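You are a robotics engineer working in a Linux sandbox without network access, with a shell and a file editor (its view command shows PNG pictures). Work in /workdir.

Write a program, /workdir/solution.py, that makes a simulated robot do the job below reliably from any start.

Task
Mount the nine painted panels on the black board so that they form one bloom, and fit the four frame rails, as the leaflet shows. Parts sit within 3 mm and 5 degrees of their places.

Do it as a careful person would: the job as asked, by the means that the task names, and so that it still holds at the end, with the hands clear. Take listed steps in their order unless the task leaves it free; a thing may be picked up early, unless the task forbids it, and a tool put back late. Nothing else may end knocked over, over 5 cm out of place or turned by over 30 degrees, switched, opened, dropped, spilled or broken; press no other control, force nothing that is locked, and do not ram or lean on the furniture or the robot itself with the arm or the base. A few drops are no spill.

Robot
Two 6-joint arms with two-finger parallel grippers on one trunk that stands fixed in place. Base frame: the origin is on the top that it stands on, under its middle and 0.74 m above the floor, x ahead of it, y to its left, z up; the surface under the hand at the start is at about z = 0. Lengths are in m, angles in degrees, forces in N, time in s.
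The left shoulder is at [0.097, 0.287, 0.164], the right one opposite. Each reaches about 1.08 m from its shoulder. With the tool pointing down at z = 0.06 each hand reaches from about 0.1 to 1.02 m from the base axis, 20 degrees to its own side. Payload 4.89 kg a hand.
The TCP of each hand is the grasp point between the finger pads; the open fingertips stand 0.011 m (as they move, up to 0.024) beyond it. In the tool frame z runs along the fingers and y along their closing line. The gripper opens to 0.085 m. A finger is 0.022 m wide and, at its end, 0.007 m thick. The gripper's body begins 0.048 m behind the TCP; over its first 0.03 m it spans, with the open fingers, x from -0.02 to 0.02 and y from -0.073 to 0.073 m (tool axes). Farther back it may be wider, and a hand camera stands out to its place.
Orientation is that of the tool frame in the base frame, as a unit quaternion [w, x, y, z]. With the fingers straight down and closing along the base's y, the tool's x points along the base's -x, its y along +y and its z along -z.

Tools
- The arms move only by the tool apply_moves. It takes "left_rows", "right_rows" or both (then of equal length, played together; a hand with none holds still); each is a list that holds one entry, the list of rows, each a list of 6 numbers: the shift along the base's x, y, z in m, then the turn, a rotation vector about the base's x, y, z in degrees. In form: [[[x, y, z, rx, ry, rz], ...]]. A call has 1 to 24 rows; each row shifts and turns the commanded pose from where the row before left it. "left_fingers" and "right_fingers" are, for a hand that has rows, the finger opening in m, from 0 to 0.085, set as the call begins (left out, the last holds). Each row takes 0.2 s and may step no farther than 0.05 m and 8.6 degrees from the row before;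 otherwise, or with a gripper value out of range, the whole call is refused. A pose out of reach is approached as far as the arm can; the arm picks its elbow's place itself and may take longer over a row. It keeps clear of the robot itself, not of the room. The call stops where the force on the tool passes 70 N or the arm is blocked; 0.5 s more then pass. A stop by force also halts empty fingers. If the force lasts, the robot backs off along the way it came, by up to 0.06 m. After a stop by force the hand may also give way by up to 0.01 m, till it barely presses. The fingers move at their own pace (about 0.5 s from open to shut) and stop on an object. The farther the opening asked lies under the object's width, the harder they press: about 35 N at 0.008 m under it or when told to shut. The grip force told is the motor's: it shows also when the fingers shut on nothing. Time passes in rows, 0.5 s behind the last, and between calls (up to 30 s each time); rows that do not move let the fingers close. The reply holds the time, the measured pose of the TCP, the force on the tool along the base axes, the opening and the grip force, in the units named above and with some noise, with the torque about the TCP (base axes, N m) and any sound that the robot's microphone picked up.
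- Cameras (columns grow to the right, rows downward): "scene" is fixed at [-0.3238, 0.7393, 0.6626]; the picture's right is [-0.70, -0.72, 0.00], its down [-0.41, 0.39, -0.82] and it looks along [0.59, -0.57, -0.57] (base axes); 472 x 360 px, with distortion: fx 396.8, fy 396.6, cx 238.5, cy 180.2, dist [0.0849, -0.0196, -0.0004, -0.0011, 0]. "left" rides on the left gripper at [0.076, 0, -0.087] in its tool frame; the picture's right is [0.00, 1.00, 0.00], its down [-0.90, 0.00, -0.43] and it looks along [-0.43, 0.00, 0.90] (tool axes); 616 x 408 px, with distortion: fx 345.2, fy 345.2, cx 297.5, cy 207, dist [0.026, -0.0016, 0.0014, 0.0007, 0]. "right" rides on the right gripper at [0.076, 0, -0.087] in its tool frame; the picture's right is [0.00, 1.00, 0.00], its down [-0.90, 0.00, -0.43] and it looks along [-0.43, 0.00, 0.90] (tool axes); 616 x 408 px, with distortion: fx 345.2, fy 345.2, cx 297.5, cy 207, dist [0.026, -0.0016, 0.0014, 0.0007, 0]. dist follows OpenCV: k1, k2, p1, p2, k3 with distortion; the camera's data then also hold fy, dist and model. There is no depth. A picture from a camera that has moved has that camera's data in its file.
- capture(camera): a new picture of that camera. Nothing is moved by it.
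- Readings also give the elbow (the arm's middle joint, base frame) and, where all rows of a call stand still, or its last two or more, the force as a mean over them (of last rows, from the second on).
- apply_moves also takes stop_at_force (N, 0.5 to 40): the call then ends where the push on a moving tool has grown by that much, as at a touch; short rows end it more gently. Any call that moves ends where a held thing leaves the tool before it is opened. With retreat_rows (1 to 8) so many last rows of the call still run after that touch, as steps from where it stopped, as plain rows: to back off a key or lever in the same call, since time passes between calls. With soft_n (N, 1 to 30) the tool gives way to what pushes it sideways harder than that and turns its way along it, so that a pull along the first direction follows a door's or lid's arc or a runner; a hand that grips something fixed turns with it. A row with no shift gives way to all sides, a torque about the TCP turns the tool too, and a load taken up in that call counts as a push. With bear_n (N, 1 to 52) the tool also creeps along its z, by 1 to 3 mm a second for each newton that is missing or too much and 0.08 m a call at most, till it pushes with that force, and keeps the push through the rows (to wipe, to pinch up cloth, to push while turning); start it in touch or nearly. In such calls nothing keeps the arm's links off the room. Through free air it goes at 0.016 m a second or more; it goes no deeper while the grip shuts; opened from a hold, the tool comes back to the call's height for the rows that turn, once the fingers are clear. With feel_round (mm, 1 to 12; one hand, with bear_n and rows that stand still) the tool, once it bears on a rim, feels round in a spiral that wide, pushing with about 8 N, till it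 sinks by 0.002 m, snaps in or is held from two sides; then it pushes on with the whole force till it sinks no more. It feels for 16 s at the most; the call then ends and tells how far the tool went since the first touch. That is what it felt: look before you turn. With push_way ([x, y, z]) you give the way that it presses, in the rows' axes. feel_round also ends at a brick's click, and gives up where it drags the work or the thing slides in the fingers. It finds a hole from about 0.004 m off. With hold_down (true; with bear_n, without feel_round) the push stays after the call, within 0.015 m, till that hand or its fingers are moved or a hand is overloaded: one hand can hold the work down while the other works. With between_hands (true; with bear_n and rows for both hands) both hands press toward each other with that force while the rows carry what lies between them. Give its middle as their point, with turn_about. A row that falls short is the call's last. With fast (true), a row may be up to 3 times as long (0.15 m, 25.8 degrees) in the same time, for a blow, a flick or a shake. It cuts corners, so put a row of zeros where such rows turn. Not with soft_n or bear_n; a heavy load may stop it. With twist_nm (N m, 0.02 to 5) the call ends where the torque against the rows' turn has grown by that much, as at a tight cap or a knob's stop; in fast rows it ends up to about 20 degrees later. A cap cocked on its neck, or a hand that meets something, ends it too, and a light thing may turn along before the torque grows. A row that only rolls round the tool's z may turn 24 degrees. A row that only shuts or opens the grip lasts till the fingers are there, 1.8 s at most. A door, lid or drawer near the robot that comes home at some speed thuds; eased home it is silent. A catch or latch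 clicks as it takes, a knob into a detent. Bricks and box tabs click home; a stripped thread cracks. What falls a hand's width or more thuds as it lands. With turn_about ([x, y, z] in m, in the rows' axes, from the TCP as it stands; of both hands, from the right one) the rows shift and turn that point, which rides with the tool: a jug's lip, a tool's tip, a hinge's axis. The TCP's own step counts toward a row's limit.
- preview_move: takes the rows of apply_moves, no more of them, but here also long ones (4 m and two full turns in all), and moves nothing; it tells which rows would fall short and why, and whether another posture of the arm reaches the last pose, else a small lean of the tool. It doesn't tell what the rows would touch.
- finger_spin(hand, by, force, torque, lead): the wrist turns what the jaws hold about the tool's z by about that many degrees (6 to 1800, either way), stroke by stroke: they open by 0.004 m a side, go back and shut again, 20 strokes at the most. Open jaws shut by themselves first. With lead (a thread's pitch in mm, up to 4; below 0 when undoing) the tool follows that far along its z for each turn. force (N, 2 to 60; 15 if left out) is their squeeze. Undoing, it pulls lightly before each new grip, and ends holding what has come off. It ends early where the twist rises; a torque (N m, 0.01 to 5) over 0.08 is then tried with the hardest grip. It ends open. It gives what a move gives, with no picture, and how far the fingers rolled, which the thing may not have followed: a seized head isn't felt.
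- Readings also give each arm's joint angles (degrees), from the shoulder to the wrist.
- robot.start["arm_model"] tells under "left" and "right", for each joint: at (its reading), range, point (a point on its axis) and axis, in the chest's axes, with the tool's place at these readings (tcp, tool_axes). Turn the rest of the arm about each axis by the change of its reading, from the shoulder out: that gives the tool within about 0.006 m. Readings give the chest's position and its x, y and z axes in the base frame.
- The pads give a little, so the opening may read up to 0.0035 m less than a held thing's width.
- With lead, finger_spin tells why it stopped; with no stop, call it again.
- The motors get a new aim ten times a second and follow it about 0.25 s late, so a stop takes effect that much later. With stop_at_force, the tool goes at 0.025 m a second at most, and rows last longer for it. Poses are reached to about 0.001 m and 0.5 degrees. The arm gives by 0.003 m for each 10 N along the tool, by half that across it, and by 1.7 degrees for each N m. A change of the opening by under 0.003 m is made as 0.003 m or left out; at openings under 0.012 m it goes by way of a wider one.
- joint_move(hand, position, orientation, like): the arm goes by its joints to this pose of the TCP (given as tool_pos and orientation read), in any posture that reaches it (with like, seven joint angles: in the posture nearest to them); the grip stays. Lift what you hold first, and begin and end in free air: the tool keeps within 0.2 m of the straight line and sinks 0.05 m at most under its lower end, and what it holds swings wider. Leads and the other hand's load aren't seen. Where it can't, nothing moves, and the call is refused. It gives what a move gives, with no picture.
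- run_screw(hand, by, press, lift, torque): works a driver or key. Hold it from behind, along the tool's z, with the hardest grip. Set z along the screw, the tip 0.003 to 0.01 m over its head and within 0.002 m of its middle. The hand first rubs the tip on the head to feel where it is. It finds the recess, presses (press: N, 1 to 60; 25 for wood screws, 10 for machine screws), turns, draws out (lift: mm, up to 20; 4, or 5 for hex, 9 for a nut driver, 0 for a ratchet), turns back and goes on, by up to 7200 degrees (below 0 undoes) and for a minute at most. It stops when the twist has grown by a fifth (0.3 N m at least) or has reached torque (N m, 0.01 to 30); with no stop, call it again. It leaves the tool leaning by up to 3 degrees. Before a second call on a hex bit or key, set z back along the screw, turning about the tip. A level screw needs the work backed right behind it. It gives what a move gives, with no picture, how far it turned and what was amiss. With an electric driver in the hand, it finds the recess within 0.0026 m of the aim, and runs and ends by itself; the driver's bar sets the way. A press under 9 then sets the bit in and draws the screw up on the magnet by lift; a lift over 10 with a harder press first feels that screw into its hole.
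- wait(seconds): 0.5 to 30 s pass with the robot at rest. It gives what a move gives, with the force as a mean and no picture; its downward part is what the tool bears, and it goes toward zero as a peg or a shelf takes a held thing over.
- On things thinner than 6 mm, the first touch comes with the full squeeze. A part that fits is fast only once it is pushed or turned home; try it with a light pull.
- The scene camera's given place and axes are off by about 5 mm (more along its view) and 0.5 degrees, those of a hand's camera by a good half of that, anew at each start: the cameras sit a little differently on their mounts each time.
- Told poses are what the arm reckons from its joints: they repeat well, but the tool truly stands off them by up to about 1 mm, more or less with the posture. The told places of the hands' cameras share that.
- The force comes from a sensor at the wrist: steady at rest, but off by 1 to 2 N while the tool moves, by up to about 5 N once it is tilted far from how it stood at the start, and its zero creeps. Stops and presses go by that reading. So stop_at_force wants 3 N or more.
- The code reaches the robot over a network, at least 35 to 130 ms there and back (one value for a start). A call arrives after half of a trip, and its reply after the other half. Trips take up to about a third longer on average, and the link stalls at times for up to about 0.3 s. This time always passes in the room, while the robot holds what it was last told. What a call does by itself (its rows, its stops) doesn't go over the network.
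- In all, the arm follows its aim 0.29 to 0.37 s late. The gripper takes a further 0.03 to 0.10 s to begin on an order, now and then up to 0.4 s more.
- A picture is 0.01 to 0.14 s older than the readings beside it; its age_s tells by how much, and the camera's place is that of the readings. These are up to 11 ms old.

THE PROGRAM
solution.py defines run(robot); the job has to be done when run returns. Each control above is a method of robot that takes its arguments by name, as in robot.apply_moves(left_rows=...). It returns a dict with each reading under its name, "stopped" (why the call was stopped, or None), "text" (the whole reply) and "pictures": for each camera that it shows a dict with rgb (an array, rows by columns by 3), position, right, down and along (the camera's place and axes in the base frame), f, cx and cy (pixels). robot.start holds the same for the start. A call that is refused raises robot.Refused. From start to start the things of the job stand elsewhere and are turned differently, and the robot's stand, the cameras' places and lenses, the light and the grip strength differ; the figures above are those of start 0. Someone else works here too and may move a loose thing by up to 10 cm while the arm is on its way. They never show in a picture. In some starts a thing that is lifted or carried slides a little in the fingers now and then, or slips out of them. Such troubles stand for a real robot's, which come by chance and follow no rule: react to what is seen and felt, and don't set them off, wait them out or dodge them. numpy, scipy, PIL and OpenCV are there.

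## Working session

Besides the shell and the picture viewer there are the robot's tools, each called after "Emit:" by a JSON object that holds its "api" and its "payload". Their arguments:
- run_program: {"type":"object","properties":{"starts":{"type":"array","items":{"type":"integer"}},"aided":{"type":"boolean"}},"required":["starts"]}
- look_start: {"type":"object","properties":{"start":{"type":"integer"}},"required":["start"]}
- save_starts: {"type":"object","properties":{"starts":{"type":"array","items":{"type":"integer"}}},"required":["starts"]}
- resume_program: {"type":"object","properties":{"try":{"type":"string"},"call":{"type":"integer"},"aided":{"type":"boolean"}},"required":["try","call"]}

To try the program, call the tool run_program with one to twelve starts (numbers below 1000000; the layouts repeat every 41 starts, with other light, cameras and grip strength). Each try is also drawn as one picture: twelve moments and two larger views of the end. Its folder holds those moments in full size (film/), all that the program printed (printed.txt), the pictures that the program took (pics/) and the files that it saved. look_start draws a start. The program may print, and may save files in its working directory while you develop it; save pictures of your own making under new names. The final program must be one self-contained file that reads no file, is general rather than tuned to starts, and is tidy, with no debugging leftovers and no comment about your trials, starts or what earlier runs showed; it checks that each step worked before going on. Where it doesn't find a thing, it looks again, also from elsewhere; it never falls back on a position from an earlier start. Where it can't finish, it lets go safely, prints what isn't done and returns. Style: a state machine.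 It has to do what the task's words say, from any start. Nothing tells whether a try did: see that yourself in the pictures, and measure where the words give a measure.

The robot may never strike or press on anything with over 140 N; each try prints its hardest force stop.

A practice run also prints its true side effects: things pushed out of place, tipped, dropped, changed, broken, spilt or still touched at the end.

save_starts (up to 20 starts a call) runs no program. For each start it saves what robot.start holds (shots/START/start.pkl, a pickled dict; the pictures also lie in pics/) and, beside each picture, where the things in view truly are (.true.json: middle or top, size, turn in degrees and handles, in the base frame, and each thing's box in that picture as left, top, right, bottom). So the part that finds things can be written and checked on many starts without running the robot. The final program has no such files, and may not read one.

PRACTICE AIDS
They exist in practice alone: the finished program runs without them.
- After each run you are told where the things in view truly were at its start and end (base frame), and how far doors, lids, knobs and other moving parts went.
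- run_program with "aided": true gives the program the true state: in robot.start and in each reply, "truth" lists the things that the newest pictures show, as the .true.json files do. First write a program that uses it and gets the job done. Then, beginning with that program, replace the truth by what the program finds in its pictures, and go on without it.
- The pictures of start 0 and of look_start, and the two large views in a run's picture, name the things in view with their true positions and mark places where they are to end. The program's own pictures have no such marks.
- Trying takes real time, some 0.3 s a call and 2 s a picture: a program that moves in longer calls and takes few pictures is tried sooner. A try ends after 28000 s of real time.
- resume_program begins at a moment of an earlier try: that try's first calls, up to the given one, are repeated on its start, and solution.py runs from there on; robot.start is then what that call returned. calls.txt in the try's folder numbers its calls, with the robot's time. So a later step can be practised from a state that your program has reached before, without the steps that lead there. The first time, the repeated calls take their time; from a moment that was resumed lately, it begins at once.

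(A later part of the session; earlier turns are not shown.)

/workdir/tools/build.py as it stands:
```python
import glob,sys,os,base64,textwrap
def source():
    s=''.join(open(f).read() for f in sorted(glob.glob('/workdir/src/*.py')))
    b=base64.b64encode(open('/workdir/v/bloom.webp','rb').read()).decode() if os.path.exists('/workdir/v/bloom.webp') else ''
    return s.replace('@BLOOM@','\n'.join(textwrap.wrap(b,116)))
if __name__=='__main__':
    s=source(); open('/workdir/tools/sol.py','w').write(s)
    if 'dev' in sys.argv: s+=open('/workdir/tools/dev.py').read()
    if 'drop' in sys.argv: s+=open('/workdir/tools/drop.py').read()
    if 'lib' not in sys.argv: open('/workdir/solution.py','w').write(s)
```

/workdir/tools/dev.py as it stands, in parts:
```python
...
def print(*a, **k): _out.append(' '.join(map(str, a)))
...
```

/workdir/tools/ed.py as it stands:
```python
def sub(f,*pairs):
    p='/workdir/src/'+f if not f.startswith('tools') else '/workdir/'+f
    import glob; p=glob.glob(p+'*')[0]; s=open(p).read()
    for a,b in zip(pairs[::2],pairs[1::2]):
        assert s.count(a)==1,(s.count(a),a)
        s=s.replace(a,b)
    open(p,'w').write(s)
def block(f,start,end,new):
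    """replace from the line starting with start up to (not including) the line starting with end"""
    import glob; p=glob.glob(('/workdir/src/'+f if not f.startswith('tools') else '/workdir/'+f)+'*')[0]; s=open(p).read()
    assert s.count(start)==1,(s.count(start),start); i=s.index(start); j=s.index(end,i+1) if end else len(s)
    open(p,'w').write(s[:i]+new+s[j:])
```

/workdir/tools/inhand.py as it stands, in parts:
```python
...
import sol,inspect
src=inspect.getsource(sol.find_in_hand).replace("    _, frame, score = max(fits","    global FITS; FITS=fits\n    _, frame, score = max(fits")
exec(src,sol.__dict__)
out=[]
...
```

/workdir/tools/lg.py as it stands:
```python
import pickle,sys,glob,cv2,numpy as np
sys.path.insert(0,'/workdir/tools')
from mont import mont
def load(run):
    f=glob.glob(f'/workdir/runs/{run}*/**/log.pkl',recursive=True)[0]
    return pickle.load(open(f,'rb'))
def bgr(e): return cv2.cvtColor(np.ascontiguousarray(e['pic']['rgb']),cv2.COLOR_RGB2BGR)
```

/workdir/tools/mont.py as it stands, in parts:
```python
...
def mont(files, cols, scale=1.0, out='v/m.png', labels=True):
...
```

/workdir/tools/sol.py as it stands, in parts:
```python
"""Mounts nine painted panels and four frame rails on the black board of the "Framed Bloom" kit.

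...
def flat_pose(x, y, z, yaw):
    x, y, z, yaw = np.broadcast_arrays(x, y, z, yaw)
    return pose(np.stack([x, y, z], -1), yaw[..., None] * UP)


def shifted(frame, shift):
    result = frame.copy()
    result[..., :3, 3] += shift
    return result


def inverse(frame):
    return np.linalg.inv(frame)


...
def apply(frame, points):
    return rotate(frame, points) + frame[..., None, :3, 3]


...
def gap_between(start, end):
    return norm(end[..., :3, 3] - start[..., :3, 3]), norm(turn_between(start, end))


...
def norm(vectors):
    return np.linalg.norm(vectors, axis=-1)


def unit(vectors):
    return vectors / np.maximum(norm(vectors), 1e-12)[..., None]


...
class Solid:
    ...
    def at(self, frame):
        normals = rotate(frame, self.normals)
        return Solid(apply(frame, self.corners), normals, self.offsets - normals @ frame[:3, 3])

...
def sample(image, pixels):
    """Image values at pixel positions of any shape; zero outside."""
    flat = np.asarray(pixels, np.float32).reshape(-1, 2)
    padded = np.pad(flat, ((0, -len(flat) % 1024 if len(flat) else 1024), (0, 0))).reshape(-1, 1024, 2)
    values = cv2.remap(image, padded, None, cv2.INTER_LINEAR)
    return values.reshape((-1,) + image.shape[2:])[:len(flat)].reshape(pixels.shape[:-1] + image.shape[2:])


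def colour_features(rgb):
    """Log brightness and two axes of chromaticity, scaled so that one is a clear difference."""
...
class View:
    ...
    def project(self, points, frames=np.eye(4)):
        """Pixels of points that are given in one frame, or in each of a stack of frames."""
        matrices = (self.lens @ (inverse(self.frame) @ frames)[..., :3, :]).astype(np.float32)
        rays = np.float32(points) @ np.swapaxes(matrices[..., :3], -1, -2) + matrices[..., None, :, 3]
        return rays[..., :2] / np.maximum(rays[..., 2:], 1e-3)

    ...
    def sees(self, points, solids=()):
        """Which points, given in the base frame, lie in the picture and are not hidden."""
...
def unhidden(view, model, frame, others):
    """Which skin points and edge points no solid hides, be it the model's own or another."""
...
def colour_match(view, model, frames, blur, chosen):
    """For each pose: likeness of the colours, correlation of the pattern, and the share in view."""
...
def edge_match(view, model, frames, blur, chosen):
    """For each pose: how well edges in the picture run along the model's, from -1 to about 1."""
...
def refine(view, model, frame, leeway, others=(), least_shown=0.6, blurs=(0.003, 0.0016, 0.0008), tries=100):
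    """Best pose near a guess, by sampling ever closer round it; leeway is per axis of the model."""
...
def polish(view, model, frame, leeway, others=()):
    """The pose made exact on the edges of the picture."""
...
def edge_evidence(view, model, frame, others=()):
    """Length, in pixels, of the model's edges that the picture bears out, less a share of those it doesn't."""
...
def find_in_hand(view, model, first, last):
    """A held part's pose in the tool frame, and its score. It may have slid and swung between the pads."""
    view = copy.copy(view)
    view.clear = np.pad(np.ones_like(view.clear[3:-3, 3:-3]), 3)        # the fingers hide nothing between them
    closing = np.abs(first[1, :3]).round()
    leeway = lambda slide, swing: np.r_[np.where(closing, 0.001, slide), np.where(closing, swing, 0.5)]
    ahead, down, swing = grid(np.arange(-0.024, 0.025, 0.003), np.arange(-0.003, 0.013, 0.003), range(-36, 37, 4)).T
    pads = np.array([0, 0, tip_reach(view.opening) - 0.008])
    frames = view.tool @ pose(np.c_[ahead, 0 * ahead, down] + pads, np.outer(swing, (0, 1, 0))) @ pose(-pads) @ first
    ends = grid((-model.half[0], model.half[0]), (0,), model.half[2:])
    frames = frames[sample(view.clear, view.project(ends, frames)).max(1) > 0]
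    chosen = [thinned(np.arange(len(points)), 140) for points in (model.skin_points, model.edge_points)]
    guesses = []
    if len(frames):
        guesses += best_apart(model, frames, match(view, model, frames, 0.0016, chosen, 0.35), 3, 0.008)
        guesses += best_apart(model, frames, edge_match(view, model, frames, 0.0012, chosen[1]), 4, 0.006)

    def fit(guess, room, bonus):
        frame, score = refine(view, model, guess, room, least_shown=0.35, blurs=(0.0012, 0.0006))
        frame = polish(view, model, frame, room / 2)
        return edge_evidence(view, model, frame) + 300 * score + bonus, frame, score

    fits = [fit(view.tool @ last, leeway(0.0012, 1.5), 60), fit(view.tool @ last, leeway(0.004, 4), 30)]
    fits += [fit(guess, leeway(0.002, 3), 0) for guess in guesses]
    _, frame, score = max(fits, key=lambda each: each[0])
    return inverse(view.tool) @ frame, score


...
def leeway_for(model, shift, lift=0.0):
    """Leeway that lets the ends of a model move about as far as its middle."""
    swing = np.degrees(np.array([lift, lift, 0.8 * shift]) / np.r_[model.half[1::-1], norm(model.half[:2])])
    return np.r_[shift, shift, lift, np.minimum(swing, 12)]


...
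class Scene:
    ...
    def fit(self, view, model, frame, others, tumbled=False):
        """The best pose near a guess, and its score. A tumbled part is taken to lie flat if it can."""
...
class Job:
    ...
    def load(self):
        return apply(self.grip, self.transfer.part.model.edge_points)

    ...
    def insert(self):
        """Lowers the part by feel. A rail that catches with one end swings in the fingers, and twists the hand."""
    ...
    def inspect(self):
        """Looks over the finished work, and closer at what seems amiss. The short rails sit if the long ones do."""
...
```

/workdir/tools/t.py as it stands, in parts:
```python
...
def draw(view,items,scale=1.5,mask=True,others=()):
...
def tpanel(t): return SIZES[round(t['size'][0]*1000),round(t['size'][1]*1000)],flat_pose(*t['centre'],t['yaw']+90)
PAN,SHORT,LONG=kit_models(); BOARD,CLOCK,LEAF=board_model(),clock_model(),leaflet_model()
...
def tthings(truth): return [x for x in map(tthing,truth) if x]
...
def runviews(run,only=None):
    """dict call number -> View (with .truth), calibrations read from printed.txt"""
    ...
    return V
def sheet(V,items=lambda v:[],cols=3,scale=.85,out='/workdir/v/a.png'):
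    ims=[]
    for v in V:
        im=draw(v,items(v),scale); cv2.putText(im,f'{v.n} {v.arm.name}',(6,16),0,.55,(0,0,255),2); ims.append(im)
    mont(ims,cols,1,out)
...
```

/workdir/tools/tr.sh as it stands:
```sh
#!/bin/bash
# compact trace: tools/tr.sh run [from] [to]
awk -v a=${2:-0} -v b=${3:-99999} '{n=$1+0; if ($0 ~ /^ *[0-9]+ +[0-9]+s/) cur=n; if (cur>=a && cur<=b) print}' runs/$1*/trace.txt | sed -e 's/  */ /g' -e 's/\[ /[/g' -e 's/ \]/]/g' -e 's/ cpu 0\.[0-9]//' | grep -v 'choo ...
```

```bash
cd /workdir && cat > tools/x.py <<'E'
from t import *
import sol,inspect
np.set_printoptions(precision=1)
src=inspect.getsource(sol.find_in_hand).replace("    _, frame, score = max(fits","    global FITS; FITS=fits\n    _, frame, score = max(fits")
exec(src,sol.__dict__)
V=runviews('035_start663',[116,120,124,132]); m=PAN[2,2]
v=V[116]; t=[t for t in v.truth if t['name']=='painted panel' and tpanel(t)[0]==(2,2)][0]; f=tpanel(t)[1]
rng=np.random.default_rng(0)
for k in (116,116,116,116,116,120,132):
    first=inverse(v.tool)@shifted(f,rng.normal(0,0.0005,3))
    g,s=sol.find_in_hand(V[k],m,first,first)
    print(k,' '.join(f"{val:.0f}/{sc:.2f}/{gap_between(V[k].tool@first,fr)[1]:.0f}°" for val,fr,sc in sol.FITS))
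E
cd tools && python3 x.py
```

```text
116 382/0.44/0° 308/0.51/2° 135/0.56/33° 308/0.53/35° 125/0.55/33° 357/0.45/3° 311/0.53/33° 286/0.49/9° 380/0.52/29°
116 381/0.44/0° 310/0.51/2° 312/0.53/33° 133/0.56/33° 126/0.55/33° 358/0.45/3° 312/0.53/33° 287/0.49/10° 378/0.52/29°
116 376/0.45/1° 305/0.51/2° 132/0.56/34° 309/0.53/33° 115/0.55/33° 357/0.45/3° 284/0.49/10° 298/0.53/33° 308/0.53/35°
116 389/0.44/1° 324/0.51/2° 138/0.54/39° 308/0.53/36° 124/0.55/33° 358/0.45/3° 308/0.53/36° 297/0.47/5° 285/0.52/34°
116 388/0.45/1° 308/0.51/2° 71/0.56/35° 306/0.53/33° 119/0.54/33° 357/0.45/3° 313/0.51/19° 293/0.53/35° 285/0.48/9°
120 462/0.50/1° 382/0.55/6° 275/0.55/30° 186/0.57/41° 281/0.54/24° 352/0.55/5° 385/0.56/28° 391/0.48/0° 265/0.55/31°
132 433/0.53/2° 376/0.57/7° 179/0.57/38° 244/0.56/34° 151/0.57/39° 364/0.54/4° 294/0.58/28° 324/0.58/10° 284/0.58/28°
```

```bash
cd /workdir && cat > /tmp/e.py <<'E'
import sys; sys.path.insert(0,'/workdir/tools')
from ed import *
sub('c','''    def fit(guess, room, bonus):
        frame, score = refine(view, model, guess, room, least_shown=0.35, blurs=(0.0012, 0.0006))
        frame = polish(view, model, frame, room / 2)
        return edge_evidence(view, model, frame) + 300 * score + bonus, frame, score
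''','''    def fit(guess, room, odds):
        frame, score = refine(view, model, guess, room, least_shown=0.35, blurs=(0.0012, 0.0006))
        frame = polish(view, model, frame, room / 2)
        odds -= 2 * gap_between(view.tool @ first, frame)[1]        # a wide swing may have the same outline as none
        return edge_evidence(view, model, frame) + 300 * score + odds, frame, score
''')
E
python3 /tmp/e.py && python3 tools/build.py dev
```

```text
(no output)
```

Emit:
{"api": "run_program", "payload": {"starts": [678,679,681,682,684,685,688,690,696,674], "aided": true}}

```text
start 678: the program ran to its end; ended at 681 s after 427 calls; force stops 0; side effects: none; picture: runs/036_start678/film.png
truly, at the start (base frame, m): painted panel middle [0.346, 0.246, 0.009], turned 134.0 degrees; painted panel middle [0.454, 0.368, 0.009], turned 171.0 degrees; painted panel middle [0.183, 0.334, 0.009], turned -156.0 degrees; painted panel middle [0.486, 0.149, 0.009], turned -139.0 degrees; painted panel middle [0.26, 0.209, 0.009], turned 24.0 degrees; painted panel middle [0.309, 0.358, 0.009], turned -130.0 degrees; painted panel middle [0.156, 0.15, 0.009], turned 128.0 degrees; painted panel middle [0.44, 0.283, 0.009], turned 74.0 degrees; painted panel middle [0.166, 0.236, 0.009], turned -41.0 degrees; short frame rail middle [0.39, -0.141, 0.011], turned 4.0 degrees; long frame rail middle [0.326, -0.19, 0.011], turned 2.0 degrees; short frame rail middle [0.335, -0.235, 0.011], turned -1.0 degrees; long frame rail middle [0.332, -0.295, 0.011], turned 0.0 degrees; framing leaflet middle [0.655, -0.016, 0.133], turned -95.0 degrees; poured clock face middle [0.337, -0.43, 0.034], turned -70.0 degrees; back board middle [0.332, 0.03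, 0.016], turned -90.0 degrees
truly, at the end (base frame, m): painted panel middle [0.387, 0.096, 0.018], turned -90.0 degrees; painted panel middle [0.388, 0.036, 0.018], turned -90.0 degrees; painted panel middle [0.388, -0.029, 0.018], turned -90.0 degrees; painted panel middle [0.328, 0.096, 0.018], turned -90.0 degrees; painted panel middle [0.328, 0.036, 0.018], turned -90.0 degrees; painted panel middle [0.328, -0.029, 0.018], turned -90.0 degrees; painted panel middle [0.272, 0.095, 0.018], turned -90.0 degrees; painted panel middle [0.272, 0.035, 0.018], turned -90.0 degrees; painted panel middle [0.272, -0.03, 0.018], turned -90.0 degrees; short frame rail middle [0.333, -0.075, 0.02], turned 0.0 degrees; long frame rail middle [0.234, 0.031, 0.02], turned 90.0 degrees; short frame rail middle [0.332, 0.136, 0.02], turned 0.0 degrees; long frame rail middle [0.431, 0.031, 0.02], turned -90.0 degrees; back board middle [0.332, 0.031, 0.016], turned -90.0 degrees; framing leaflet middle [0.655, -0.016, 0.133], turned -95.0 degrees
427 calls 681.3 s; misses 0 presses 0 | All panels and rails are seated.

start 679: the program ran to its end; ended at 748 s after 450 calls; force stops 0; side effects: none; picture: runs/036_start679/film.png
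truly, at the start (base frame, m): painted panel middle [0.433, 0.376, 0.009], turned 129.0 degrees; painted panel middle [0.247, 0.357, 0.009], turned -36.0 degrees; painted panel middle [0.428, 0.216, 0.009], turned 177.0 degrees; painted panel middle [0.373, 0.285, 0.009], turned 126.0 degrees; painted panel middle [0.404, 0.111, 0.009], turned -28.0 degrees; painted panel middle [0.154, -0.049, 0.009], turned -173.0 degrees; painted panel middle [0.326, 0.21, 0.009], turned 43.0 degrees; painted panel middle [0.156, 0.137, 0.009], turned -86.0 degrees; painted panel middle [0.282, 0.138, 0.009], turned -32.0 degrees; short frame rail middle [0.372, -0.241, 0.011], turned 7.0 degrees; long frame rail middle [0.384, -0.305, 0.011], turned 3.0 degrees; short frame rail middle [0.332, -0.346, 0.011], turned 0.0 degrees; long frame rail middle [0.454, -0.385, 0.011], turned 180.0 degrees; framing leaflet middle [0.633, -0.034, 0.133], turned -93.0 degrees; back board middle [0.332, -0.07, 0.016], turned -90.0 degrees
truly, at the end (base frame, m): painted panel middle [0.388, -0.006, 0.018], turned -90.0 degrees; painted panel middle [0.388, -0.065, 0.018], turned -90.0 degrees; painted panel middle [0.388, -0.131, 0.018], turned -89.0 degrees; painted panel middle [0.328, -0.006, 0.018], turned -90.0 degrees; painted panel middle [0.328, -0.065, 0.018], turned -90.0 degrees; painted panel middle [0.327, -0.13, 0.018], turned -90.0 degrees; painted panel middle [0.272, -0.006, 0.018], turned -89.0 degrees; painted panel middle [0.272, -0.065, 0.018], turned -90.0 degrees; painted panel middle [0.272, -0.13, 0.018], turned -90.0 degrees; short frame rail middle [0.333, -0.176, 0.02], turned 0.0 degrees; long frame rail middle [0.431, -0.07, 0.02], turned 90.0 degrees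; short frame rail middle [0.333, 0.035, 0.02], turned 0.0 degrees; long frame rail middle [0.234, -0.071, 0.02], turned 90.0 degrees; framing leaflet middle [0.633, -0.034, 0.133], turned -93.0 degrees; back board middle [0.333, -0.071, 0.016], turned -90.0 degrees
450 calls 748.0 s; misses 0 presses 0 | grasp: the fingers met something on the way down to panel 7 / All panels and rails are seated.

start 681: the program ran to its end; ended at 757 s after 475 calls; force stops 0; side effects: none; picture: runs/036_start681/film.png
truly, at the start (base frame, m): painted panel middle [0.387, 0.221, 0.009], turned -164.0 degrees; painted panel middle [0.315, 0.388, 0.009], turned -25.0 degrees; painted panel middle [0.425, 0.451, 0.009], turned -48.0 degrees; painted panel middle [0.562, 0.33, 0.009], turned 177.0 degrees; painted panel middle [0.197, 0.447, 0.009], turned 7.0 degrees; painted panel middle [0.292, 0.287, 0.009], turned 21.0 degrees; painted panel middle [0.16, 0.126, 0.009], turned -106.0 degrees; painted panel middle [0.472, 0.189, 0.009], turned -3.0 degrees; painted panel middle [0.463, 0.298, 0.009], turned 62.0 degrees; short frame rail middle [0.238, -0.158, 0.011], turned 179.0 degrees; long frame rail middle [0.361, -0.202, 0.011], turned -5.0 degrees; short frame rail middle [0.333, -0.249, 0.011], turned 1.0 degrees; long frame rail middle [0.363, -0.289, 0.011], turned -2.0 degrees; framing leaflet middle [0.634, 0.028, 0.133], turned -92.0 degrees; back board middle [0.332, 0.03, 0.016], turned -90.0 degrees
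truly, at the end (base frame, m): painted panel middle [0.387, 0.095, 0.018], turned -90.0 degrees; painted panel middle [0.388, 0.035, 0.018], turned -90.0 degrees; painted panel middle [0.388, -0.03, 0.018], turned -90.0 degrees; painted panel middle [0.327, 0.094, 0.018], turned -90.0 degrees; painted panel middle [0.327, 0.034, 0.018], turned -90.0 degrees; painted panel middle [0.327, -0.03, 0.018], turned -90.0 degrees; painted panel middle [0.271, 0.095, 0.018], turned -90.0 degrees; painted panel middle [0.272, 0.035, 0.018], turned -90.0 degrees; painted panel middle [0.272, -0.031, 0.018], turned -91.0 degrees; short frame rail middle [0.333, -0.075, 0.02], turned -180.0 degrees; long frame rail middle [0.43, 0.03, 0.02], turned -90.0 degrees; short frame rail middle [0.332, 0.135, 0.02], turned 0.0 degrees; long frame rail middle [0.234, 0.029, 0.02], turned 90.0 degrees; back board middle [0.332, 0.03, 0.016], turned -90.0 degrees; framing leaflet middle [0.634, 0.028, 0.133], turned -92.0 degrees
475 calls 756.9 s; misses 0 presses 0 | lift: the right arm did not get through: stopped in row 5 (right hand): the held thing lef / lift: the left arm did not get through: stopped in row 5 (left hand): the held thing left  / All panels and rails are seated.

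start 682: the program ran to its end; ended at 688 s after 427 calls; force stops 0; side effects: none; picture: runs/036_start682/film.png
truly, at the start (base frame, m): painted panel middle [0.54, 0.292, 0.009], turned 102.0 degrees; painted panel middle [0.209, 0.434, 0.009], turned -45.0 degrees; painted panel middle [0.321, 0.266, 0.009], turned 146.0 degrees; painted panel middle [0.434, 0.213, 0.009], turned 42.0 degrees; painted panel middle [0.214, 0.318, 0.009], turned 167.0 degrees; painted panel middle [0.123, 0.145, 0.009], turned -108.0 degrees; painted panel middle [0.211, 0.245, 0.009], turned 36.0 degrees; painted panel middle [0.583, 0.397, 0.009], turned -58.0 degrees; painted panel middle [0.453, 0.329, 0.009], turned -84.0 degrees; short frame rail middle [0.28, -0.132, 0.011], turned -1.0 degrees; long frame rail middle [0.36, -0.197, 0.011], turned 0.0 degrees; short frame rail middle [0.236, -0.251, 0.011], turned -5.0 degrees; long frame rail middle [0.332, -0.295, 0.011], turned 0.0 degrees; framing leaflet middle [0.637, -0.064, 0.133], turned -83.0 degrees
truly, at the end (base frame, m): painted panel middle [0.387, 0.095, 0.018], turned -91.0 degrees; painted panel middle [0.387, 0.035, 0.018], turned -89.0 degrees; painted panel middle [0.388, -0.03, 0.018], turned -89.0 degrees; painted panel middle [0.327, 0.095, 0.018], turned -90.0 degrees; painted panel middle [0.327, 0.035, 0.018], turned -89.0 degrees; painted panel middle [0.328, -0.03, 0.018], turned -90.0 degrees; painted panel middle [0.271, 0.094, 0.018], turned -89.0 degrees; painted panel middle [0.272, 0.034, 0.018], turned -89.0 degrees; painted panel middle [0.272, -0.031, 0.018], turned -90.0 degrees; short frame rail middle [0.333, -0.076, 0.02], turned 0.0 degrees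; long frame rail middle [0.43, 0.03, 0.02], turned -90.0 degrees; short frame rail middle [0.331, 0.135, 0.02], turned 0.0 degrees; long frame rail middle [0.234, 0.029, 0.02], turned 91.0 degrees; back board middle [0.332, 0.029, 0.016], turned -89.0 degrees; framing leaflet middle [0.637, -0.064, 0.133], turned -83.0 degrees
427 calls 687.4 s; misses 0 presses 0 | All panels and rails are seated.

start 684: the program ran to its end; ended at 1251 s after 682 calls; force stops 0; side effects: none; picture: runs/036_start684/film.png
truly, at the start (base frame, m): painted panel middle [0.357, 0.205, 0.009], turned 7.0 degrees; painted panel middle [0.446, 0.191, 0.009], turned 148.0 degrees; painted panel middle [0.405, 0.107, 0.009], turned 124.0 degrees; painted panel middle [0.415, 0.379, 0.009], turned 20.0 degrees; painted panel middle [0.588, 0.242, 0.009], turned -45.0 degrees; painted panel middle [0.279, 0.279, 0.009], turned 72.0 degrees; painted panel middle [0.478, 0.056, 0.009], turned 125.0 degrees; painted panel middle [0.217, 0.171, 0.009], turned -30.0 degrees; painted panel middle [0.204, 0.377, 0.009], turned 82.0 degrees; short frame rail middle [0.357, -0.246, 0.011], turned -5.0 degrees; long frame rail middle [0.325, -0.298, 0.011], turned -4.0 degrees; short frame rail middle [0.308, -0.352, 0.011], turned 179.0 degrees; long frame rail middle [0.314, -0.432, 0.011], turned -176.0 degrees; framing leaflet middle [0.662, -0.046, 0.133], turned -93.0 degrees
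truly, at the end (base frame, m): painted panel middle [0.387, -0.006, 0.018], turned -90.0 degrees; painted panel middle [0.387, -0.066, 0.018], turned -90.0 degrees; painted panel middle [0.387, -0.131, 0.018], turned -90.0 degrees; painted panel middle [0.327, -0.006, 0.018], turned -90.0 degrees; painted panel middle [0.327, -0.065, 0.018], turned -90.0 degrees; painted panel middle [0.327, -0.13, 0.018], turned -90.0 degrees; painted panel middle [0.271, -0.005, 0.018], turned -88.0 degrees; painted panel middle [0.271, -0.065, 0.018], turned -90.0 degrees; painted panel middle [0.271, -0.13, 0.018], turned -89.0 degrees; short frame rail middle [0.331, -0.176, 0.02], turned 0.0 degrees; long frame rail middle [0.234, -0.07, 0.02], turned -90.0 degrees; short frame rail middle [0.332, 0.035, 0.02], turned 180.0 degrees; long frame rail middle [0.43, -0.071, 0.02], turned -90.0 degrees; back board middle [0.332, -0.071, 0.016], turned -90.0 degrees; framing leaflet middle [0.662, -0.046, 0.133], turned -93.0 degrees
682 calls 1250.5 s; misses 0 presses 0 | seek: panel 9 is nowhere to be seen / grasp: the fingers did not close on panel 2 / carry: the left arm did not get through: stopped in row 11 (left hand): the held thing lef / carry: the left arm did not get through: stopped in row 4 (left hand): the held thing left / carry: the left arm did not get through: stopped in row 10 (left hand): the held thing lef / carry: the right arm did not get through: stopped in row 11 (right hand): the held thing l / All panels and rails are seated.

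start 685: the program ran to its end; ended at 739 s after 464 calls; force stops 0; side effects: none; picture: runs/036_start685/film.png
truly, at the start (base frame, m): painted panel middle [0.234, 0.587, 0.009], turned -133.0 degrees; painted panel middle [0.087, 0.296, 0.009], turned -83.0 degrees; painted panel middle [0.316, 0.344, 0.009], turned -37.0 degrees; painted panel middle [0.364, 0.559, 0.009], turned -147.0 degrees; painted panel middle [0.207, 0.307, 0.009], turned -178.0 degrees; painted panel middle [0.286, 0.442, 0.009], turned 13.0 degrees; painted panel middle [0.439, 0.304, 0.009], turned -83.0 degrees; painted panel middle [0.46, 0.474, 0.009], turned -45.0 degrees; short frame rail middle [0.129, 0.058, 0.011], turned -81.0 degrees; long frame rail middle [0.322, -0.088, 0.011], turned 9.0 degrees; short frame rail middle [0.28, -0.149, 0.011], turned 0.0 degrees; long frame rail middle [0.267, -0.188, 0.011], turned -2.0 degrees; framing leaflet middle [0.591, 0.195, 0.133], turned -94.0 degrees; back board middle [0.282, 0.13, 0.016], turned -90.0 degrees
truly, at the end (base frame, m): painted panel middle [0.337, 0.195, 0.018], turned -90.0 degrees; painted panel middle [0.337, 0.135, 0.018], turned -90.0 degrees; painted panel middle [0.337, 0.071, 0.018], turned -90.0 degrees; painted panel middle [0.277, 0.195, 0.018], turned -90.0 degrees; painted panel middle [0.277, 0.136, 0.018], turned -90.0 degrees; painted panel middle [0.277, 0.07, 0.018], turned -90.0 degrees; painted panel middle [0.222, 0.196, 0.018], turned -90.0 degrees; painted panel middle [0.221, 0.136, 0.018], turned -90.0 degrees; painted panel middle [0.221, 0.071, 0.018], turned -89.0 degrees; short frame rail middle [0.281, 0.025, 0.02], turned 0.0 degrees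; long frame rail middle [0.38, 0.131, 0.02], turned 90.0 degrees; short frame rail middle [0.282, 0.236, 0.02], turned 180.0 degrees; long frame rail middle [0.183, 0.131, 0.02], turned 90.0 degrees; back board middle [0.282, 0.131, 0.016], turned -90.0 degrees; framing leaflet middle [0.591, 0.195, 0.133], turned -94.0 degrees
464 calls 738.7 s; misses 0 presses 0 | All panels and rails are seated.

start 688: the program ran to its end; ended at 792 s after 463 calls; force stops 0; side effects: none; picture: runs/036_start688/film.png
truly, at the start (base frame, m): painted panel middle [0.221, 0.171, 0.009], turned 92.0 degrees; painted panel middle [0.215, 0.427, 0.009], turned -84.0 degrees; painted panel middle [0.296, 0.269, 0.009], turned -16.0 degrees; painted panel middle [0.307, 0.407, 0.009], turned 143.0 degrees; painted panel middle [0.534, 0.218, 0.009], turned 162.0 degrees; painted panel middle [0.106, 0.091, 0.009], turned 16.0 degrees; painted panel middle [0.313, 0.193, 0.009], turned 6.0 degrees; painted panel middle [0.013, 0.135, 0.009], turned 137.0 degrees; painted panel middle [0.403, 0.232, 0.009], turned 80.0 degrees; short frame rail middle [0.287, -0.206, 0.011], turned -10.0 degrees; long frame rail middle [0.087, -0.072, 0.011], turned -83.0 degrees; short frame rail middle [0.262, -0.317, 0.011], turned 4.0 degrees; long frame rail middle [0.297, -0.399, 0.011], turned -174.0 degrees; framing leaflet middle [0.576, -0.074, 0.133], turned -76.0 degrees; back board middle [0.282, -0.02, 0.016], turned -90.0 degrees
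truly, at the end (base frame, m): painted panel middle [0.337, 0.045, 0.018], turned -89.0 degrees; painted panel middle [0.338, -0.015, 0.018], turned -90.0 degrees; painted panel middle [0.338, -0.08, 0.018], turned -90.0 degrees; painted panel middle [0.277, 0.044, 0.018], turned -90.0 degrees; painted panel middle [0.277, -0.015, 0.018], turned -90.0 degrees; painted panel middle [0.278, -0.08, 0.018], turned -90.0 degrees; painted panel middle [0.221, 0.044, 0.018], turned -90.0 degrees; painted panel middle [0.222, -0.016, 0.018], turned -90.0 degrees; painted panel middle [0.222, -0.081, 0.018], turned -90.0 degrees; short frame rail middle [0.283, -0.126, 0.02], turned 0.0 degrees; long frame rail middle [0.184, -0.021, 0.02], turned -89.0 degrees; short frame rail middle [0.281, 0.085, 0.02], turned 0.0 degrees; long frame rail middle [0.38, -0.02, 0.02], turned -90.0 degrees; back board middle [0.282, -0.02, 0.016], turned -90.0 degrees; framing leaflet middle [0.576, -0.074, 0.133], turned -76.0 degrees
463 calls 792.4 s; misses 0 presses 0 | grasp: the fingers did not close on panel 1 / All panels and rails are seated.

start 690: the program ran to its end; ended at 665 s after 435 calls; force stops 0; side effects: none; picture: runs/036_start690/film.png
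truly, at the start (base frame, m): painted panel middle [0.193, 0.241, 0.009], turned 78.0 degrees; painted panel middle [0.255, 0.406, 0.009], turned 52.0 degrees; painted panel middle [0.48, 0.152, 0.009], turned 163.0 degrees; painted panel middle [0.066, 0.182, 0.009], turned 81.0 degrees; painted panel middle [0.378, 0.175, 0.009], turned 172.0 degrees; painted panel middle [0.293, 0.206, 0.009], turned -164.0 degrees; painted panel middle [0.172, 0.318, 0.009], turned -104.0 degrees; painted panel middle [0.317, 0.291, 0.009], turned 153.0 degrees; painted panel middle [0.181, 0.12, 0.009], turned 170.0 degrees; short frame rail middle [0.142, -0.197, 0.011], turned -5.0 degrees; long frame rail middle [0.345, -0.249, 0.011], turned 3.0 degrees; short frame rail middle [0.332, -0.296, 0.011], turned 0.0 degrees; long frame rail middle [0.349, -0.335, 0.011], turned 3.0 degrees; framing leaflet middle [0.665, -0.094, 0.133], turned -87.0 degrees; back board middle [0.332, -0.02, 0.016], turned -90.0 degrees
truly, at the end (base frame, m): painted panel middle [0.388, 0.044, 0.018], turned -90.0 degrees; painted panel middle [0.388, -0.016, 0.018], turned -90.0 degrees; painted panel middle [0.388, -0.081, 0.018], turned -90.0 degrees; painted panel middle [0.328, 0.044, 0.018], turned -90.0 degrees; painted panel middle [0.328, -0.015, 0.018], turned -90.0 degrees; painted panel middle [0.327, -0.08, 0.018], turned -90.0 degrees; painted panel middle [0.272, 0.045, 0.018], turned -90.0 degrees; painted panel middle [0.273, -0.016, 0.018], turned -91.0 degrees; painted panel middle [0.272, -0.081, 0.018], turned -92.0 degrees; short frame rail middle [0.333, 0.085, 0.02], turned 0.0 degrees; long frame rail middle [0.431, -0.021, 0.02], turned 90.0 degrees; short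 frame rail middle [0.333, -0.126, 0.02], turned 0.0 degrees; long frame rail middle [0.234, -0.02, 0.02], turned 90.0 degrees; back board middle [0.333, -0.021, 0.016], turned -90.0 degrees; framing leaflet middle [0.665, -0.094, 0.133], turned -87.0 degrees
435 calls 665.1 s; misses 0 presses 0 | All panels and rails are seated.

start 696: the program ran to its end; ended at 665 s after 431 calls; force stops 0; side effects: none; picture: runs/036_start696/film.png
truly, at the start (base frame, m): painted panel middle [0.29, 0.349, 0.009], turned 31.0 degrees; painted panel middle [0.377, 0.358, 0.009], turned 46.0 degrees; painted panel middle [0.475, 0.089, 0.009], turned 164.0 degrees; painted panel middle [0.385, 0.103, 0.009], turned -166.0 degrees; painted panel middle [0.218, 0.178, 0.009], turned -129.0 degrees; painted panel middle [0.273, 0.097, 0.009], turned -171.0 degrees; painted panel middle [0.163, 0.087, 0.009], turned -40.0 degrees; painted panel middle [0.308, 0.206, 0.009], turned 59.0 degrees; short frame rail middle [0.33, -0.239, 0.011], turned 10.0 degrees; long frame rail middle [0.301, -0.308, 0.011], turned -1.0 degrees; short frame rail middle [0.336, -0.369, 0.011], turned 5.0 degrees; long frame rail middle [0.452, -0.447, 0.011], turned -173.0 degrees; framing leaflet middle [0.682, -0.005, 0.133], turned -90.0 degrees; poured clock face middle [0.337, -0.53, 0.034], turned -70.0 degrees; drying puck middle [0.337, -0.53, 0.015], turned -90.0 degrees; clock leaflet middle [0.646, -0.75, 0.133], turned -90.0 degrees
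truly, at the end (base frame, m): painted panel middle [0.388, -0.006, 0.018], turned -90.0 degrees; painted panel middle [0.388, -0.066, 0.018], turned -90.0 degrees; painted panel middle [0.389, -0.131, 0.018], turned -90.0 degrees; painted panel middle [0.327, -0.006, 0.018], turned -90.0 degrees; painted panel middle [0.328, -0.065, 0.018], turned -90.0 degrees; painted panel middle [0.327, -0.13, 0.018], turned -90.0 degrees; painted panel middle [0.272, -0.006, 0.018], turned -90.0 degrees; painted panel middle [0.273, -0.066, 0.018], turned -90.0 degrees; painted panel middle [0.273, -0.131, 0.018], turned -90.0 degrees; short frame rail middle [0.333, -0.176, 0.02], turned 0.0 degrees; long frame rail middle [0.235, -0.071, 0.02], turned -90.0 degrees; short frame rail middle [0.333, 0.034, 0.02], turned 0.0 degrees; long frame rail middle [0.431, -0.07, 0.02], turned -90.0 degrees; back board middle [0.333, -0.071, 0.016], turned -90.0 degrees; framing leaflet middle [0.682, -0.005, 0.133], turned -90.0 degrees
431 calls 664.7 s; misses 0 presses 0 | All panels and rails are seated.

start 674: the program ran to its end; ended at 747 s after 482 calls; force stops 0; side effects: none; picture: runs/036_start674/film.png
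truly, at the start (base frame, m): painted panel middle [0.38, 0.092, 0.009], turned -125.0 degrees; painted panel middle [0.397, 0.189, 0.009], turned 122.0 degrees; painted panel middle [0.478, 0.166, 0.009], turned -13.0 degrees; painted panel middle [0.155, 0.306, 0.009], turned -118.0 degrees; painted panel middle [0.188, 0.218, 0.009], turned -93.0 degrees; painted panel middle [0.453, 0.35, 0.009], turned 47.0 degrees; painted panel middle [0.222, 0.116, 0.009], turned 2.0 degrees; painted panel middle [0.475, 0.085, 0.009], turned -81.0 degrees; painted panel middle [0.15, -0.166, 0.009], turned -34.0 degrees; short frame rail middle [0.28, -0.22, 0.011], turned 0.0 degrees; long frame rail middle [0.322, -0.291, 0.011], turned 4.0 degrees; short frame rail middle [0.314, -0.345, 0.011], turned 6.0 degrees; long frame rail middle [0.372, -0.411, 0.011], turned 176.0 degrees; framing leaflet middle [0.664, -0.076, 0.133], turned -91.0 degrees; poured clock face middle [0.337, -0.53, 0.034], turned -70.0 degrees; drying puck middle [0.337, -0.53, 0.015], turned -90.0 degrees
truly, at the end (base frame, m): painted panel middle [0.388, -0.006, 0.018], turned -90.0 degrees; painted panel middle [0.388, -0.065, 0.018], turned -90.0 degrees; painted panel middle [0.388, -0.13, 0.018], turned -90.0 degrees; painted panel middle [0.327, -0.005, 0.018], turned -90.0 degrees; painted panel middle [0.327, -0.065, 0.018], turned -90.0 degrees; painted panel middle [0.327, -0.13, 0.018], turned -90.0 degrees; painted panel middle [0.273, -0.005, 0.018], turned -89.0 degrees; painted panel middle [0.272, -0.065, 0.018], turned -90.0 degrees; painted panel middle [0.272, -0.13, 0.018], turned -90.0 degrees; short frame rail middle [0.333, -0.176, 0.02], turned 0.0 degrees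; long frame rail middle [0.234, -0.07, 0.02], turned 90.0 degrees; short frame rail middle [0.333, 0.035, 0.02], turned 0.0 degrees; long frame rail middle [0.431, -0.07, 0.02], turned 90.0 degrees; back board middle [0.333, -0.071, 0.016], turned -90.0 degrees; framing leaflet middle [0.664, -0.076, 0.133], turned -91.0 degrees
482 calls 746.6 s; misses 0 presses 0 | grasp: the fingers did not close on short rail / All panels and rails are seated.
```

```bash
cd /workdir; W=210 bash tools/tr.sh 036_start684 0 215 | head -30; grep -n "seek>\|left the tool" runs/036_start684/trace.txt | sed 's/  */ /g' | cut -c1-170
```

```text
 2 45s cpu17.8 find_board>calibrate missing panel 4,panel 9 leaflet [array([3.9, -6.8])]
 24 126s cpu11.9 calibrate>survey missing panel 4,panel 9
 left [1.12 -1.362 1.812] [-0.439 -0.357 0.088] [331.936 -70.092 -0.] [0. 0. 0.061]
 right [-3.241 -1.751 3.88] [-0.223 -0.181 0.029] [332.098 -69.809 -0.] [0. 0. 0.085]
 77 152s cpu 3.4 survey>choose missing panel 9 | s[1122, 642] l[345, 428] l[205, 375] s[389, 165]
 93 152s choose>seek panel 9 try 0
seek: panel 9 is nowhere to be seen
 161 248s recover>let_go 
 161 248s let_go>choose 
 161 248s plan>approach left panel 1 at [0.358 0.204 0.009] w 0.038 tilt 0 cost 0.0 open 0.060 out 0.000 rel 0.0 SEAT
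 161 254s cpu 4.0 approach>grasp err [0.7 -0.7 -0.3] 0.5 tilt 0.0/0
 167 264s grasp>lift w 0.0381 F [-0.2 0.3 0.3]
 173 276s align>insert B [-0.1 -0.] 0.00 slid [-0.8 -0.2 0.8] [-0. 0.9 0.] rel 0.0 err [0.3 0.4 -1.3] 0.2 tilt 1.2/0
 177 278s insert>check_entry dz -0.9 calls 1 F [-0.5 0.3 1.5]
 178 279s check_entry>release slid [0.1 -0.2 0.1] [0.1 -1.8 -0.] rel 0.0 | off [0.3 0.1 -1.] [-0.1 -1.7 -0.5] max 0.8 -0.3 err [0.6 0. -1.] -0.4 tilt 1.7/1
 183 285s verify>choose panel 1 err [-0.2 0.1 0.] -0.3 tilt 0.6/0 | off [-0.6 0.3 0.] [0.1 -0.6 -0.3] max 0.9 0.3
 185 285s plan>approach left panel 7 at [0.479 0.056 0.009] w 0.038 tilt 0 cost 0.0 open 0.060 out 0.000 rel 0.0 SEAT
 185 293s approach>grasp err [0.6 0.3 -0.1] -0.7 tilt 0.0/0
 191 299s grasp>lift w 0.0381 F [-0.3 0.6 1.1]
 198 313s align>insert B [0.1 0.] -0.00 slid [-0.3 -0.3 1.1] [0.2 1. -0.1] rel 0.0 err [0.4 0.5 -1.2] -0.3 tilt 1.0/0
 202 315s insert>check_entry dz -0.9 calls 1 F [-0.2 0. 1.6]
 203 316s check_entry>release slid [-0. -0. 0.2] [0.1 -1.8 0.1] rel 0.0 | off [-0. 0.2 -1.2] [-0.2 -1.6 -0.1] max 0.4 -0.7 err [0.4 0. -1.2] -0.0 tilt 1.6/1
 208 323s verify>choose panel 7 err [0.1 -0.4 -0.] 0.4 tilt 1.4/0 | off [-0.5 0. -0.] [-0.4 -1.4 0.2] max 0.8 0.5
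 210 323s plan>approach right panel 3 at [0.406 0.107 0.009] w 0.043 tilt 0 cost 0.0 open 0.065 out 0.000 rel 0.0 SEAT
 210 336s approach>grasp err [0.4 0.1 -0.3] 0.1 tilt 0.0/0
55: 302 520s cpu 4.3 seek>choose missing panel 9 | panel 2 [0.489 0.251 0.009] yaw -120 err [ 0.3 -0.4 0. ] 0.7 tilt 0.0/0 | s[1122, 642] l[1187, 1356] l[205, 375] s[389,
60: STOP 318 stopped in row 11 (left hand): the held thing left the tool; the commanded pose is now the measured one
61:carry: the left arm did not get through: stopped in row 11 (left hand): the held thing left the tool; the commanded pose is now the measured one
65: 320 551s cpu10.2 seek>choose missing panel 9 | panel 2 [0.462 0.145 0.009] yaw -87 err [-0.3 0.1 0. ] -0.1 tilt 0.0/0 | s[1122, 642] l[1187, 1356] l[205, 375] s[389, 
88: STOP 392 stopped in row 4 (left hand): the held thing left the tool; the commanded pose is now the measured one
89:carry: the left arm did not get through: stopped in row 4 (left hand): the held thing left the tool; the commanded pose is now the measured one
93: 394 689s cpu 4.4 seek>choose missing panel 9 | panel 6 [0.285 0.266 0.009] yaw 154 err [-0.2 -0.2 -0. ] -0.0 tilt 0.0/0 | s[1122, 642] l[1187, 1356] l[205, 375] s[389
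112: 451 897s cpu41.1 seek>choose missing | panel 9 [0.204 0.377 0.009] yaw 173 err [-0.4 0.5 -0. ] 0.6 tilt 0.0/0 | s[1122, 642] l[1187, 1356] l[205, 375] s[389, 165]
117: STOP 499 stopped in row 10 (left hand): the held thing left the tool; the commanded pose is now the measured one
118:carry: the left arm did not get through: stopped in row 10 (left hand): the held thing left the tool; the commanded pose is now the measured one
122: 501 927s cpu 0.8 seek>choose missing | panel 9 [0.212 0.279 0.009] yaw 135 err [ 0.3 0.5 -0. ] 0.5 tilt 0.0/0 | s[1122, 642] l[1187, 1356] l[205, 375] s[389, 165]
162: STOP 639 stopped in row 11 (right hand): the held thing left the tool; the commanded pose is now the measured one
163:carry: the right arm did not get through: stopped in row 11 (right hand): the held thing left the tool; the commanded pose is now the measured one
167: 640 1182s cpu 3.9 seek>choose missing | long rail [ 0.354 -0.291 0.011] yaw 49 err [-0. -0.3 -0. ] -0.1 tilt 0.0/0 | l[372, 156, 36, 306]
```

```bash
cd /workdir && cat > tools/x.py <<'E'
from t import *
np.set_printoptions(precision=2)
V=runviews('036_start684',range(0,500)); m=PAN[2,2]; f=flat_pose(0.204,0.377,0.009,82+90); ims=[]
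for k,v in V.items():
    u=v.project(np.zeros((1,3)),f)[0]
    if 0<u[0]<616 and 0<u[1]<408 and norm(v.frame[:3,3]-f[:3,3])<0.7 and apply(inverse(v.frame),f[:3,3])[0,2]>0:
        sh=v.sees(apply(f,m.skin_points)).mean()
        fr,s=refine(v,m,f,leeway_for(m,0.002),least_shown=0.85)
        ch=unhidden(v,m,fr,()); l,p,_=colour_match(v,m,fr[None],0.0008,ch[0]); e=edge_match(v,m,fr[None],0.0008,ch[1])
        print(k,v.arm.name,'dist %.2f'%norm(v.frame[:3,3]-f[:3,3]),'shown %.2f'%sh,'score %.2f'%s,l,p,e)
        im=draw(v,[],1.0,mask=False); x,y=np.clip(u.astype(int)-50,0,[516,308]); c=cv2.resize(im[y:y+100,x:x+100],None,fx=2,fy=2,interpolation=cv2.INTER_CUBIC); cv2.putText(c,str(k),(4,16),0,.55,(0,0,255),2); ims.append(c)
mont(ims,7,1,'/workdir/v/a.png')
E
cd tools && python3 x.py
```

```text
6 left dist 0.48 shown 1.00 score 0.57 [0.54] [0.5] [0.67]
81 left dist 0.40 shown 0.59 score 0.47 [0.5] [0.62] [0.55]
93 left dist 0.36 shown 1.00 score 0.66 [0.57] [0.62] [0.8]
97 left dist 0.29 shown 1.00 score 0.64 [0.55] [0.7] [0.69]
109 left dist 0.32 shown 0.39 score 0.33 [0.48] [0.46] [0.59]
362 left dist 0.30 shown 0.43 score 0.42 [0.72] [0.85] [0.8]
398 left dist 0.31 shown 0.57 score 0.30 [0.43] [0.02] [0.57]
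455 left dist 0.33 shown 0.72 score 0.50 [0.48] [0.38] [0.76]
465 left dist 0.36 shown 0.00 score 0.00 [0.] [0.] [0.]
469 left dist 0.29 shown 0.75 score 0.63 [0.63] [0.65] [0.71]
485 left dist 0.33 shown 1.00 score 0.73 [0.67] [0.69] [0.8]
493 left dist 0.21 shown 1.00 score 0.65 [0.54] [0.48] [0.91]
```

View /workdir/v/a.png

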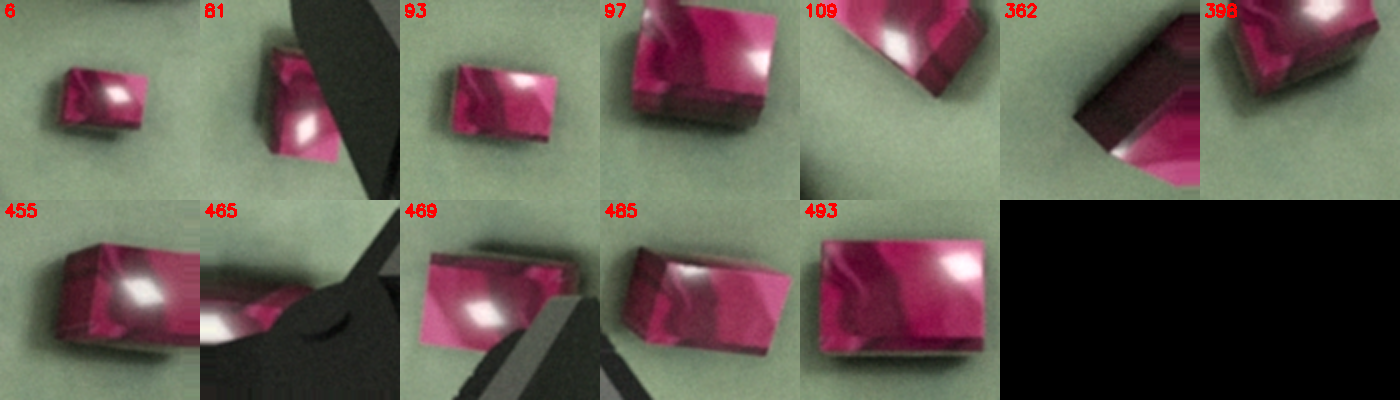

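```bash
cd /workdir && cat > tools/pstats.py <<'E'
from t import *
out=[]
for d in sys.argv[1:]:
    run=d.split('/')[-1]; V=runviews(run,range(0,330))
    for k,v in V.items():
        if not v.truth or v.opening<0.05: continue
        TT=tthings([t for t in v.truth if t['tilt']<2]); 
        for m,f in TT:
            if not m.name.startswith('panel') or f[2,3]>0.012: continue
            dist=norm(v.frame[:3,3]-f[:3,3])
            if dist>0.5 or apply(inverse(v.frame),f[:3,3])[0,2]<0.05: continue
            others=[s.at(g) for n,g in TT if n is not m for s in n.solids]
            if v.sees(apply(f,m.edge_points),others).mean()<0.9 or v.sees(apply(f,m.skin_points),others).mean()<0.99: continue
            fr,s=refine(v,m,f,leeway_for(m,0.002),others,least_shown=0.85,blurs=(0.0016,0.0008),tries=60)
            ch=unhidden(v,m,fr,others); l,p,_=colour_match(v,m,fr[None],0.0008,ch[0]); e=edge_match(v,m,fr[None],0.0008,ch[1])
            px=v.project(m.skin_points,fr); rgb=sample(v.rgb*v.balance,px)
            out.append(dict(run=run,k=k,name=m.name,dist=dist,s=s,l=l[0],p=p[0],e=e[0],frame=fr,rgb=rgb,slant=np.degrees(np.arccos(unit(v.frame[:3,3]-f[:3,3])[2]))))
pickle.dump(out,open(f'/tmp/ps_{sys.argv[1].split("/")[-1]}.pkl','wb'))
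E
cd tools; rm -f /tmp/ps_*; R=($(ls -d ../runs/032_* ../runs/035_* ../runs/036_* | grep -v 032_start459)); n=${#R[@]}; time (OMP_NUM_THREADS=1 python3 pstats.py ${R[@]:0:$((n/2))} &  OMP_NUM_THREADS=1 python3 pstats.py ${R[@]:$((n/2))}; wait) 2>&1 | tail -5
python3 - <<'E'
import pickle,glob,numpy as np
np.set_printoptions(precision=2,suppress=True,linewidth=200)
O=sum((pickle.load(open(f,'rb')) for f in glob.glob('/tmp/ps_*.pkl')),[])
for n in sorted({o['name'] for o in O}):
    A=np.array([[o[k] for k in 'slpe'] for o in O if o['name']==n]); print(n,len(A),'score q1,5,25,50',np.percentile(A[:,0],[1,5,25,50]),'<.68: %.2f'%(A[:,0]<.68).mean(),'median l p e',np.median(A[:,1:],0))
A=np.array([[o['slant'],o['s']] for o in O if o['name']=='panel 9'])
for a in range(0,70,10):
    c=(A[:,0]>=a)&(A[:,0]<a+10)
    if c.any(): print(a,c.sum(),np.percentile(A[c,1],[5,25,50]))
E
```

```text
panel 1 187 score q1,5,25,50 [0.55 0.67 0.74 0.77] <.68: 0.06 median l p e [0.76 0.8  0.76]
panel 2 113 score q1,5,25,50 [0.67 0.71 0.76 0.79] <.68: 0.03 median l p e [0.81 0.94 0.64]
panel 3 137 score q1,5,25,50 [0.68 0.71 0.76 0.78] <.68: 0.01 median l p e [0.74 0.88 0.73]
panel 4 160 score q1,5,25,50 [0.68 0.77 0.82 0.84] <.68: 0.01 median l p e [0.84 0.98 0.74]
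panel 5 178 score q1,5,25,50 [0.66 0.7  0.75 0.77] <.68: 0.02 median l p e [0.86 0.94 0.52]
panel 6 139 score q1,5,25,50 [0.67 0.7  0.78 0.8 ] <.68: 0.02 median l p e [0.71 0.95 0.74]
panel 7 169 score q1,5,25,50 [0.53 0.66 0.76 0.82] <.68: 0.07 median l p e [0.86 0.79 0.82]
panel 8 142 score q1,5,25,50 [0.74 0.8  0.84 0.86] <.68: 0.01 median l p e [0.85 0.96 0.8 ]
panel 9 137 score q1,5,25,50 [0.38 0.62 0.7  0.74] <.68: 0.18 median l p e [0.7  0.75 0.79]
0 13 [0.75 0.77 0.79]
10 36 [0.63 0.71 0.74]
20 56 [0.65 0.71 0.74]
30 13 [0.65 0.67 0.73]
40 7 [0.66 0.7  0.74]
50 9 [0.46 0.61 0.65]
60 3 [0.35 0.36 0.36]
real	1m5.229s
user	2m3.311s
sys	0m1.980s
```

```bash
cd /workdir && cat > tools/x.py <<'E'
from t import *
np.set_printoptions(precision=2)
O=sum((pickle.load(open(f,'rb')) for f in glob.glob('/tmp/ps_*.pkl')),[])
for rc,m in PAN.items():
    F=np.array([colour_features(o['rgb']) for o in O if o['name']==m.name]); W=m.skin_colours[1]
    med=np.median(F,0); d=F-W; off=np.median(d,1)
    print(m.name,'wanted mean',W.mean(0),'std',W.std(0),'| bias',np.median(off,0),'offset sd',off.std(0),'| resid of median',((med-W)-(med-W).mean(0)).std(0),'per view',np.median((d-off[:,None]).std(1),0))
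E
cd tools && python3 x.py
```

```text
panel 1 wanted mean [19.17 -3.38 -1.57] std [0.6  0.61 0.5 ] | bias [0.3  0.27 0.16] offset sd [0.33 0.39 0.21] | resid of median [0.18 0.42 0.28] per view [0.33 0.59 0.37]
panel 2 wanted mean [19.63 -1.44 -1.87] std [0.76 0.85 1.1 ] | bias [0.11 0.04 0.15] offset sd [0.29 0.11 0.17] | resid of median [0.31 0.2  0.25] per view [0.55 0.33 0.41]
panel 3 wanted mean [18.55  1.34 -2.12] std [0.88 0.64 0.78] | bias [ 0.29 -0.33  0.33] offset sd [0.28 0.14 0.2 ] | resid of median [0.32 0.28 0.41] per view [0.42 0.36 0.5 ]
panel 4 wanted mean [19.65 -1.04  1.66] std [0.56 1.49 1.9 ] | bias [ 0.17 -0.   -0.05] offset sd [0.29 0.07 0.11] | resid of median [0.14 0.23 0.26] per view [0.34 0.31 0.35]
panel 5 wanted mean [20.12  0.13  0.61] std [0.81 0.4  0.79] | bias [ 0.13 -0.06  0.02] offset sd [0.25 0.05 0.05] | resid of median [0.43 0.16 0.16] per view [0.64 0.18 0.21]
panel 6 wanted mean [18.83  2.44 -0.37] std [1.01 1.68 1.01] | bias [ 0.22 -0.13  0.05] offset sd [0.34 0.24 0.07] | resid of median [0.29 0.35 0.2 ] per view [0.53 0.65 0.31]
panel 7 wanted mean [20.26  1.06  4.48] std [0.4  0.25 0.52] | bias [ 0.21 -0.11 -0.23] offset sd [0.31 0.11 0.4 ] | resid of median [0.19 0.12 0.22] per view [0.28 0.16 0.42]
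panel 8 wanted mean [20.    2.67  2.11] std [0.61 1.23 1.13] | bias [ 0.08 -0.23 -0.09] offset sd [0.23 0.15 0.09] | resid of median [0.15 0.24 0.18] per view [0.33 0.38 0.28]
panel 9 wanted mean [18.63  4.69  0.62] std [0.65 0.88 0.12] | bias [ 0.37 -0.43  0.01] offset sd [0.39 0.65 0.07] | resid of median [0.2  0.53 0.11] per view [0.42 0.92 0.15]
```

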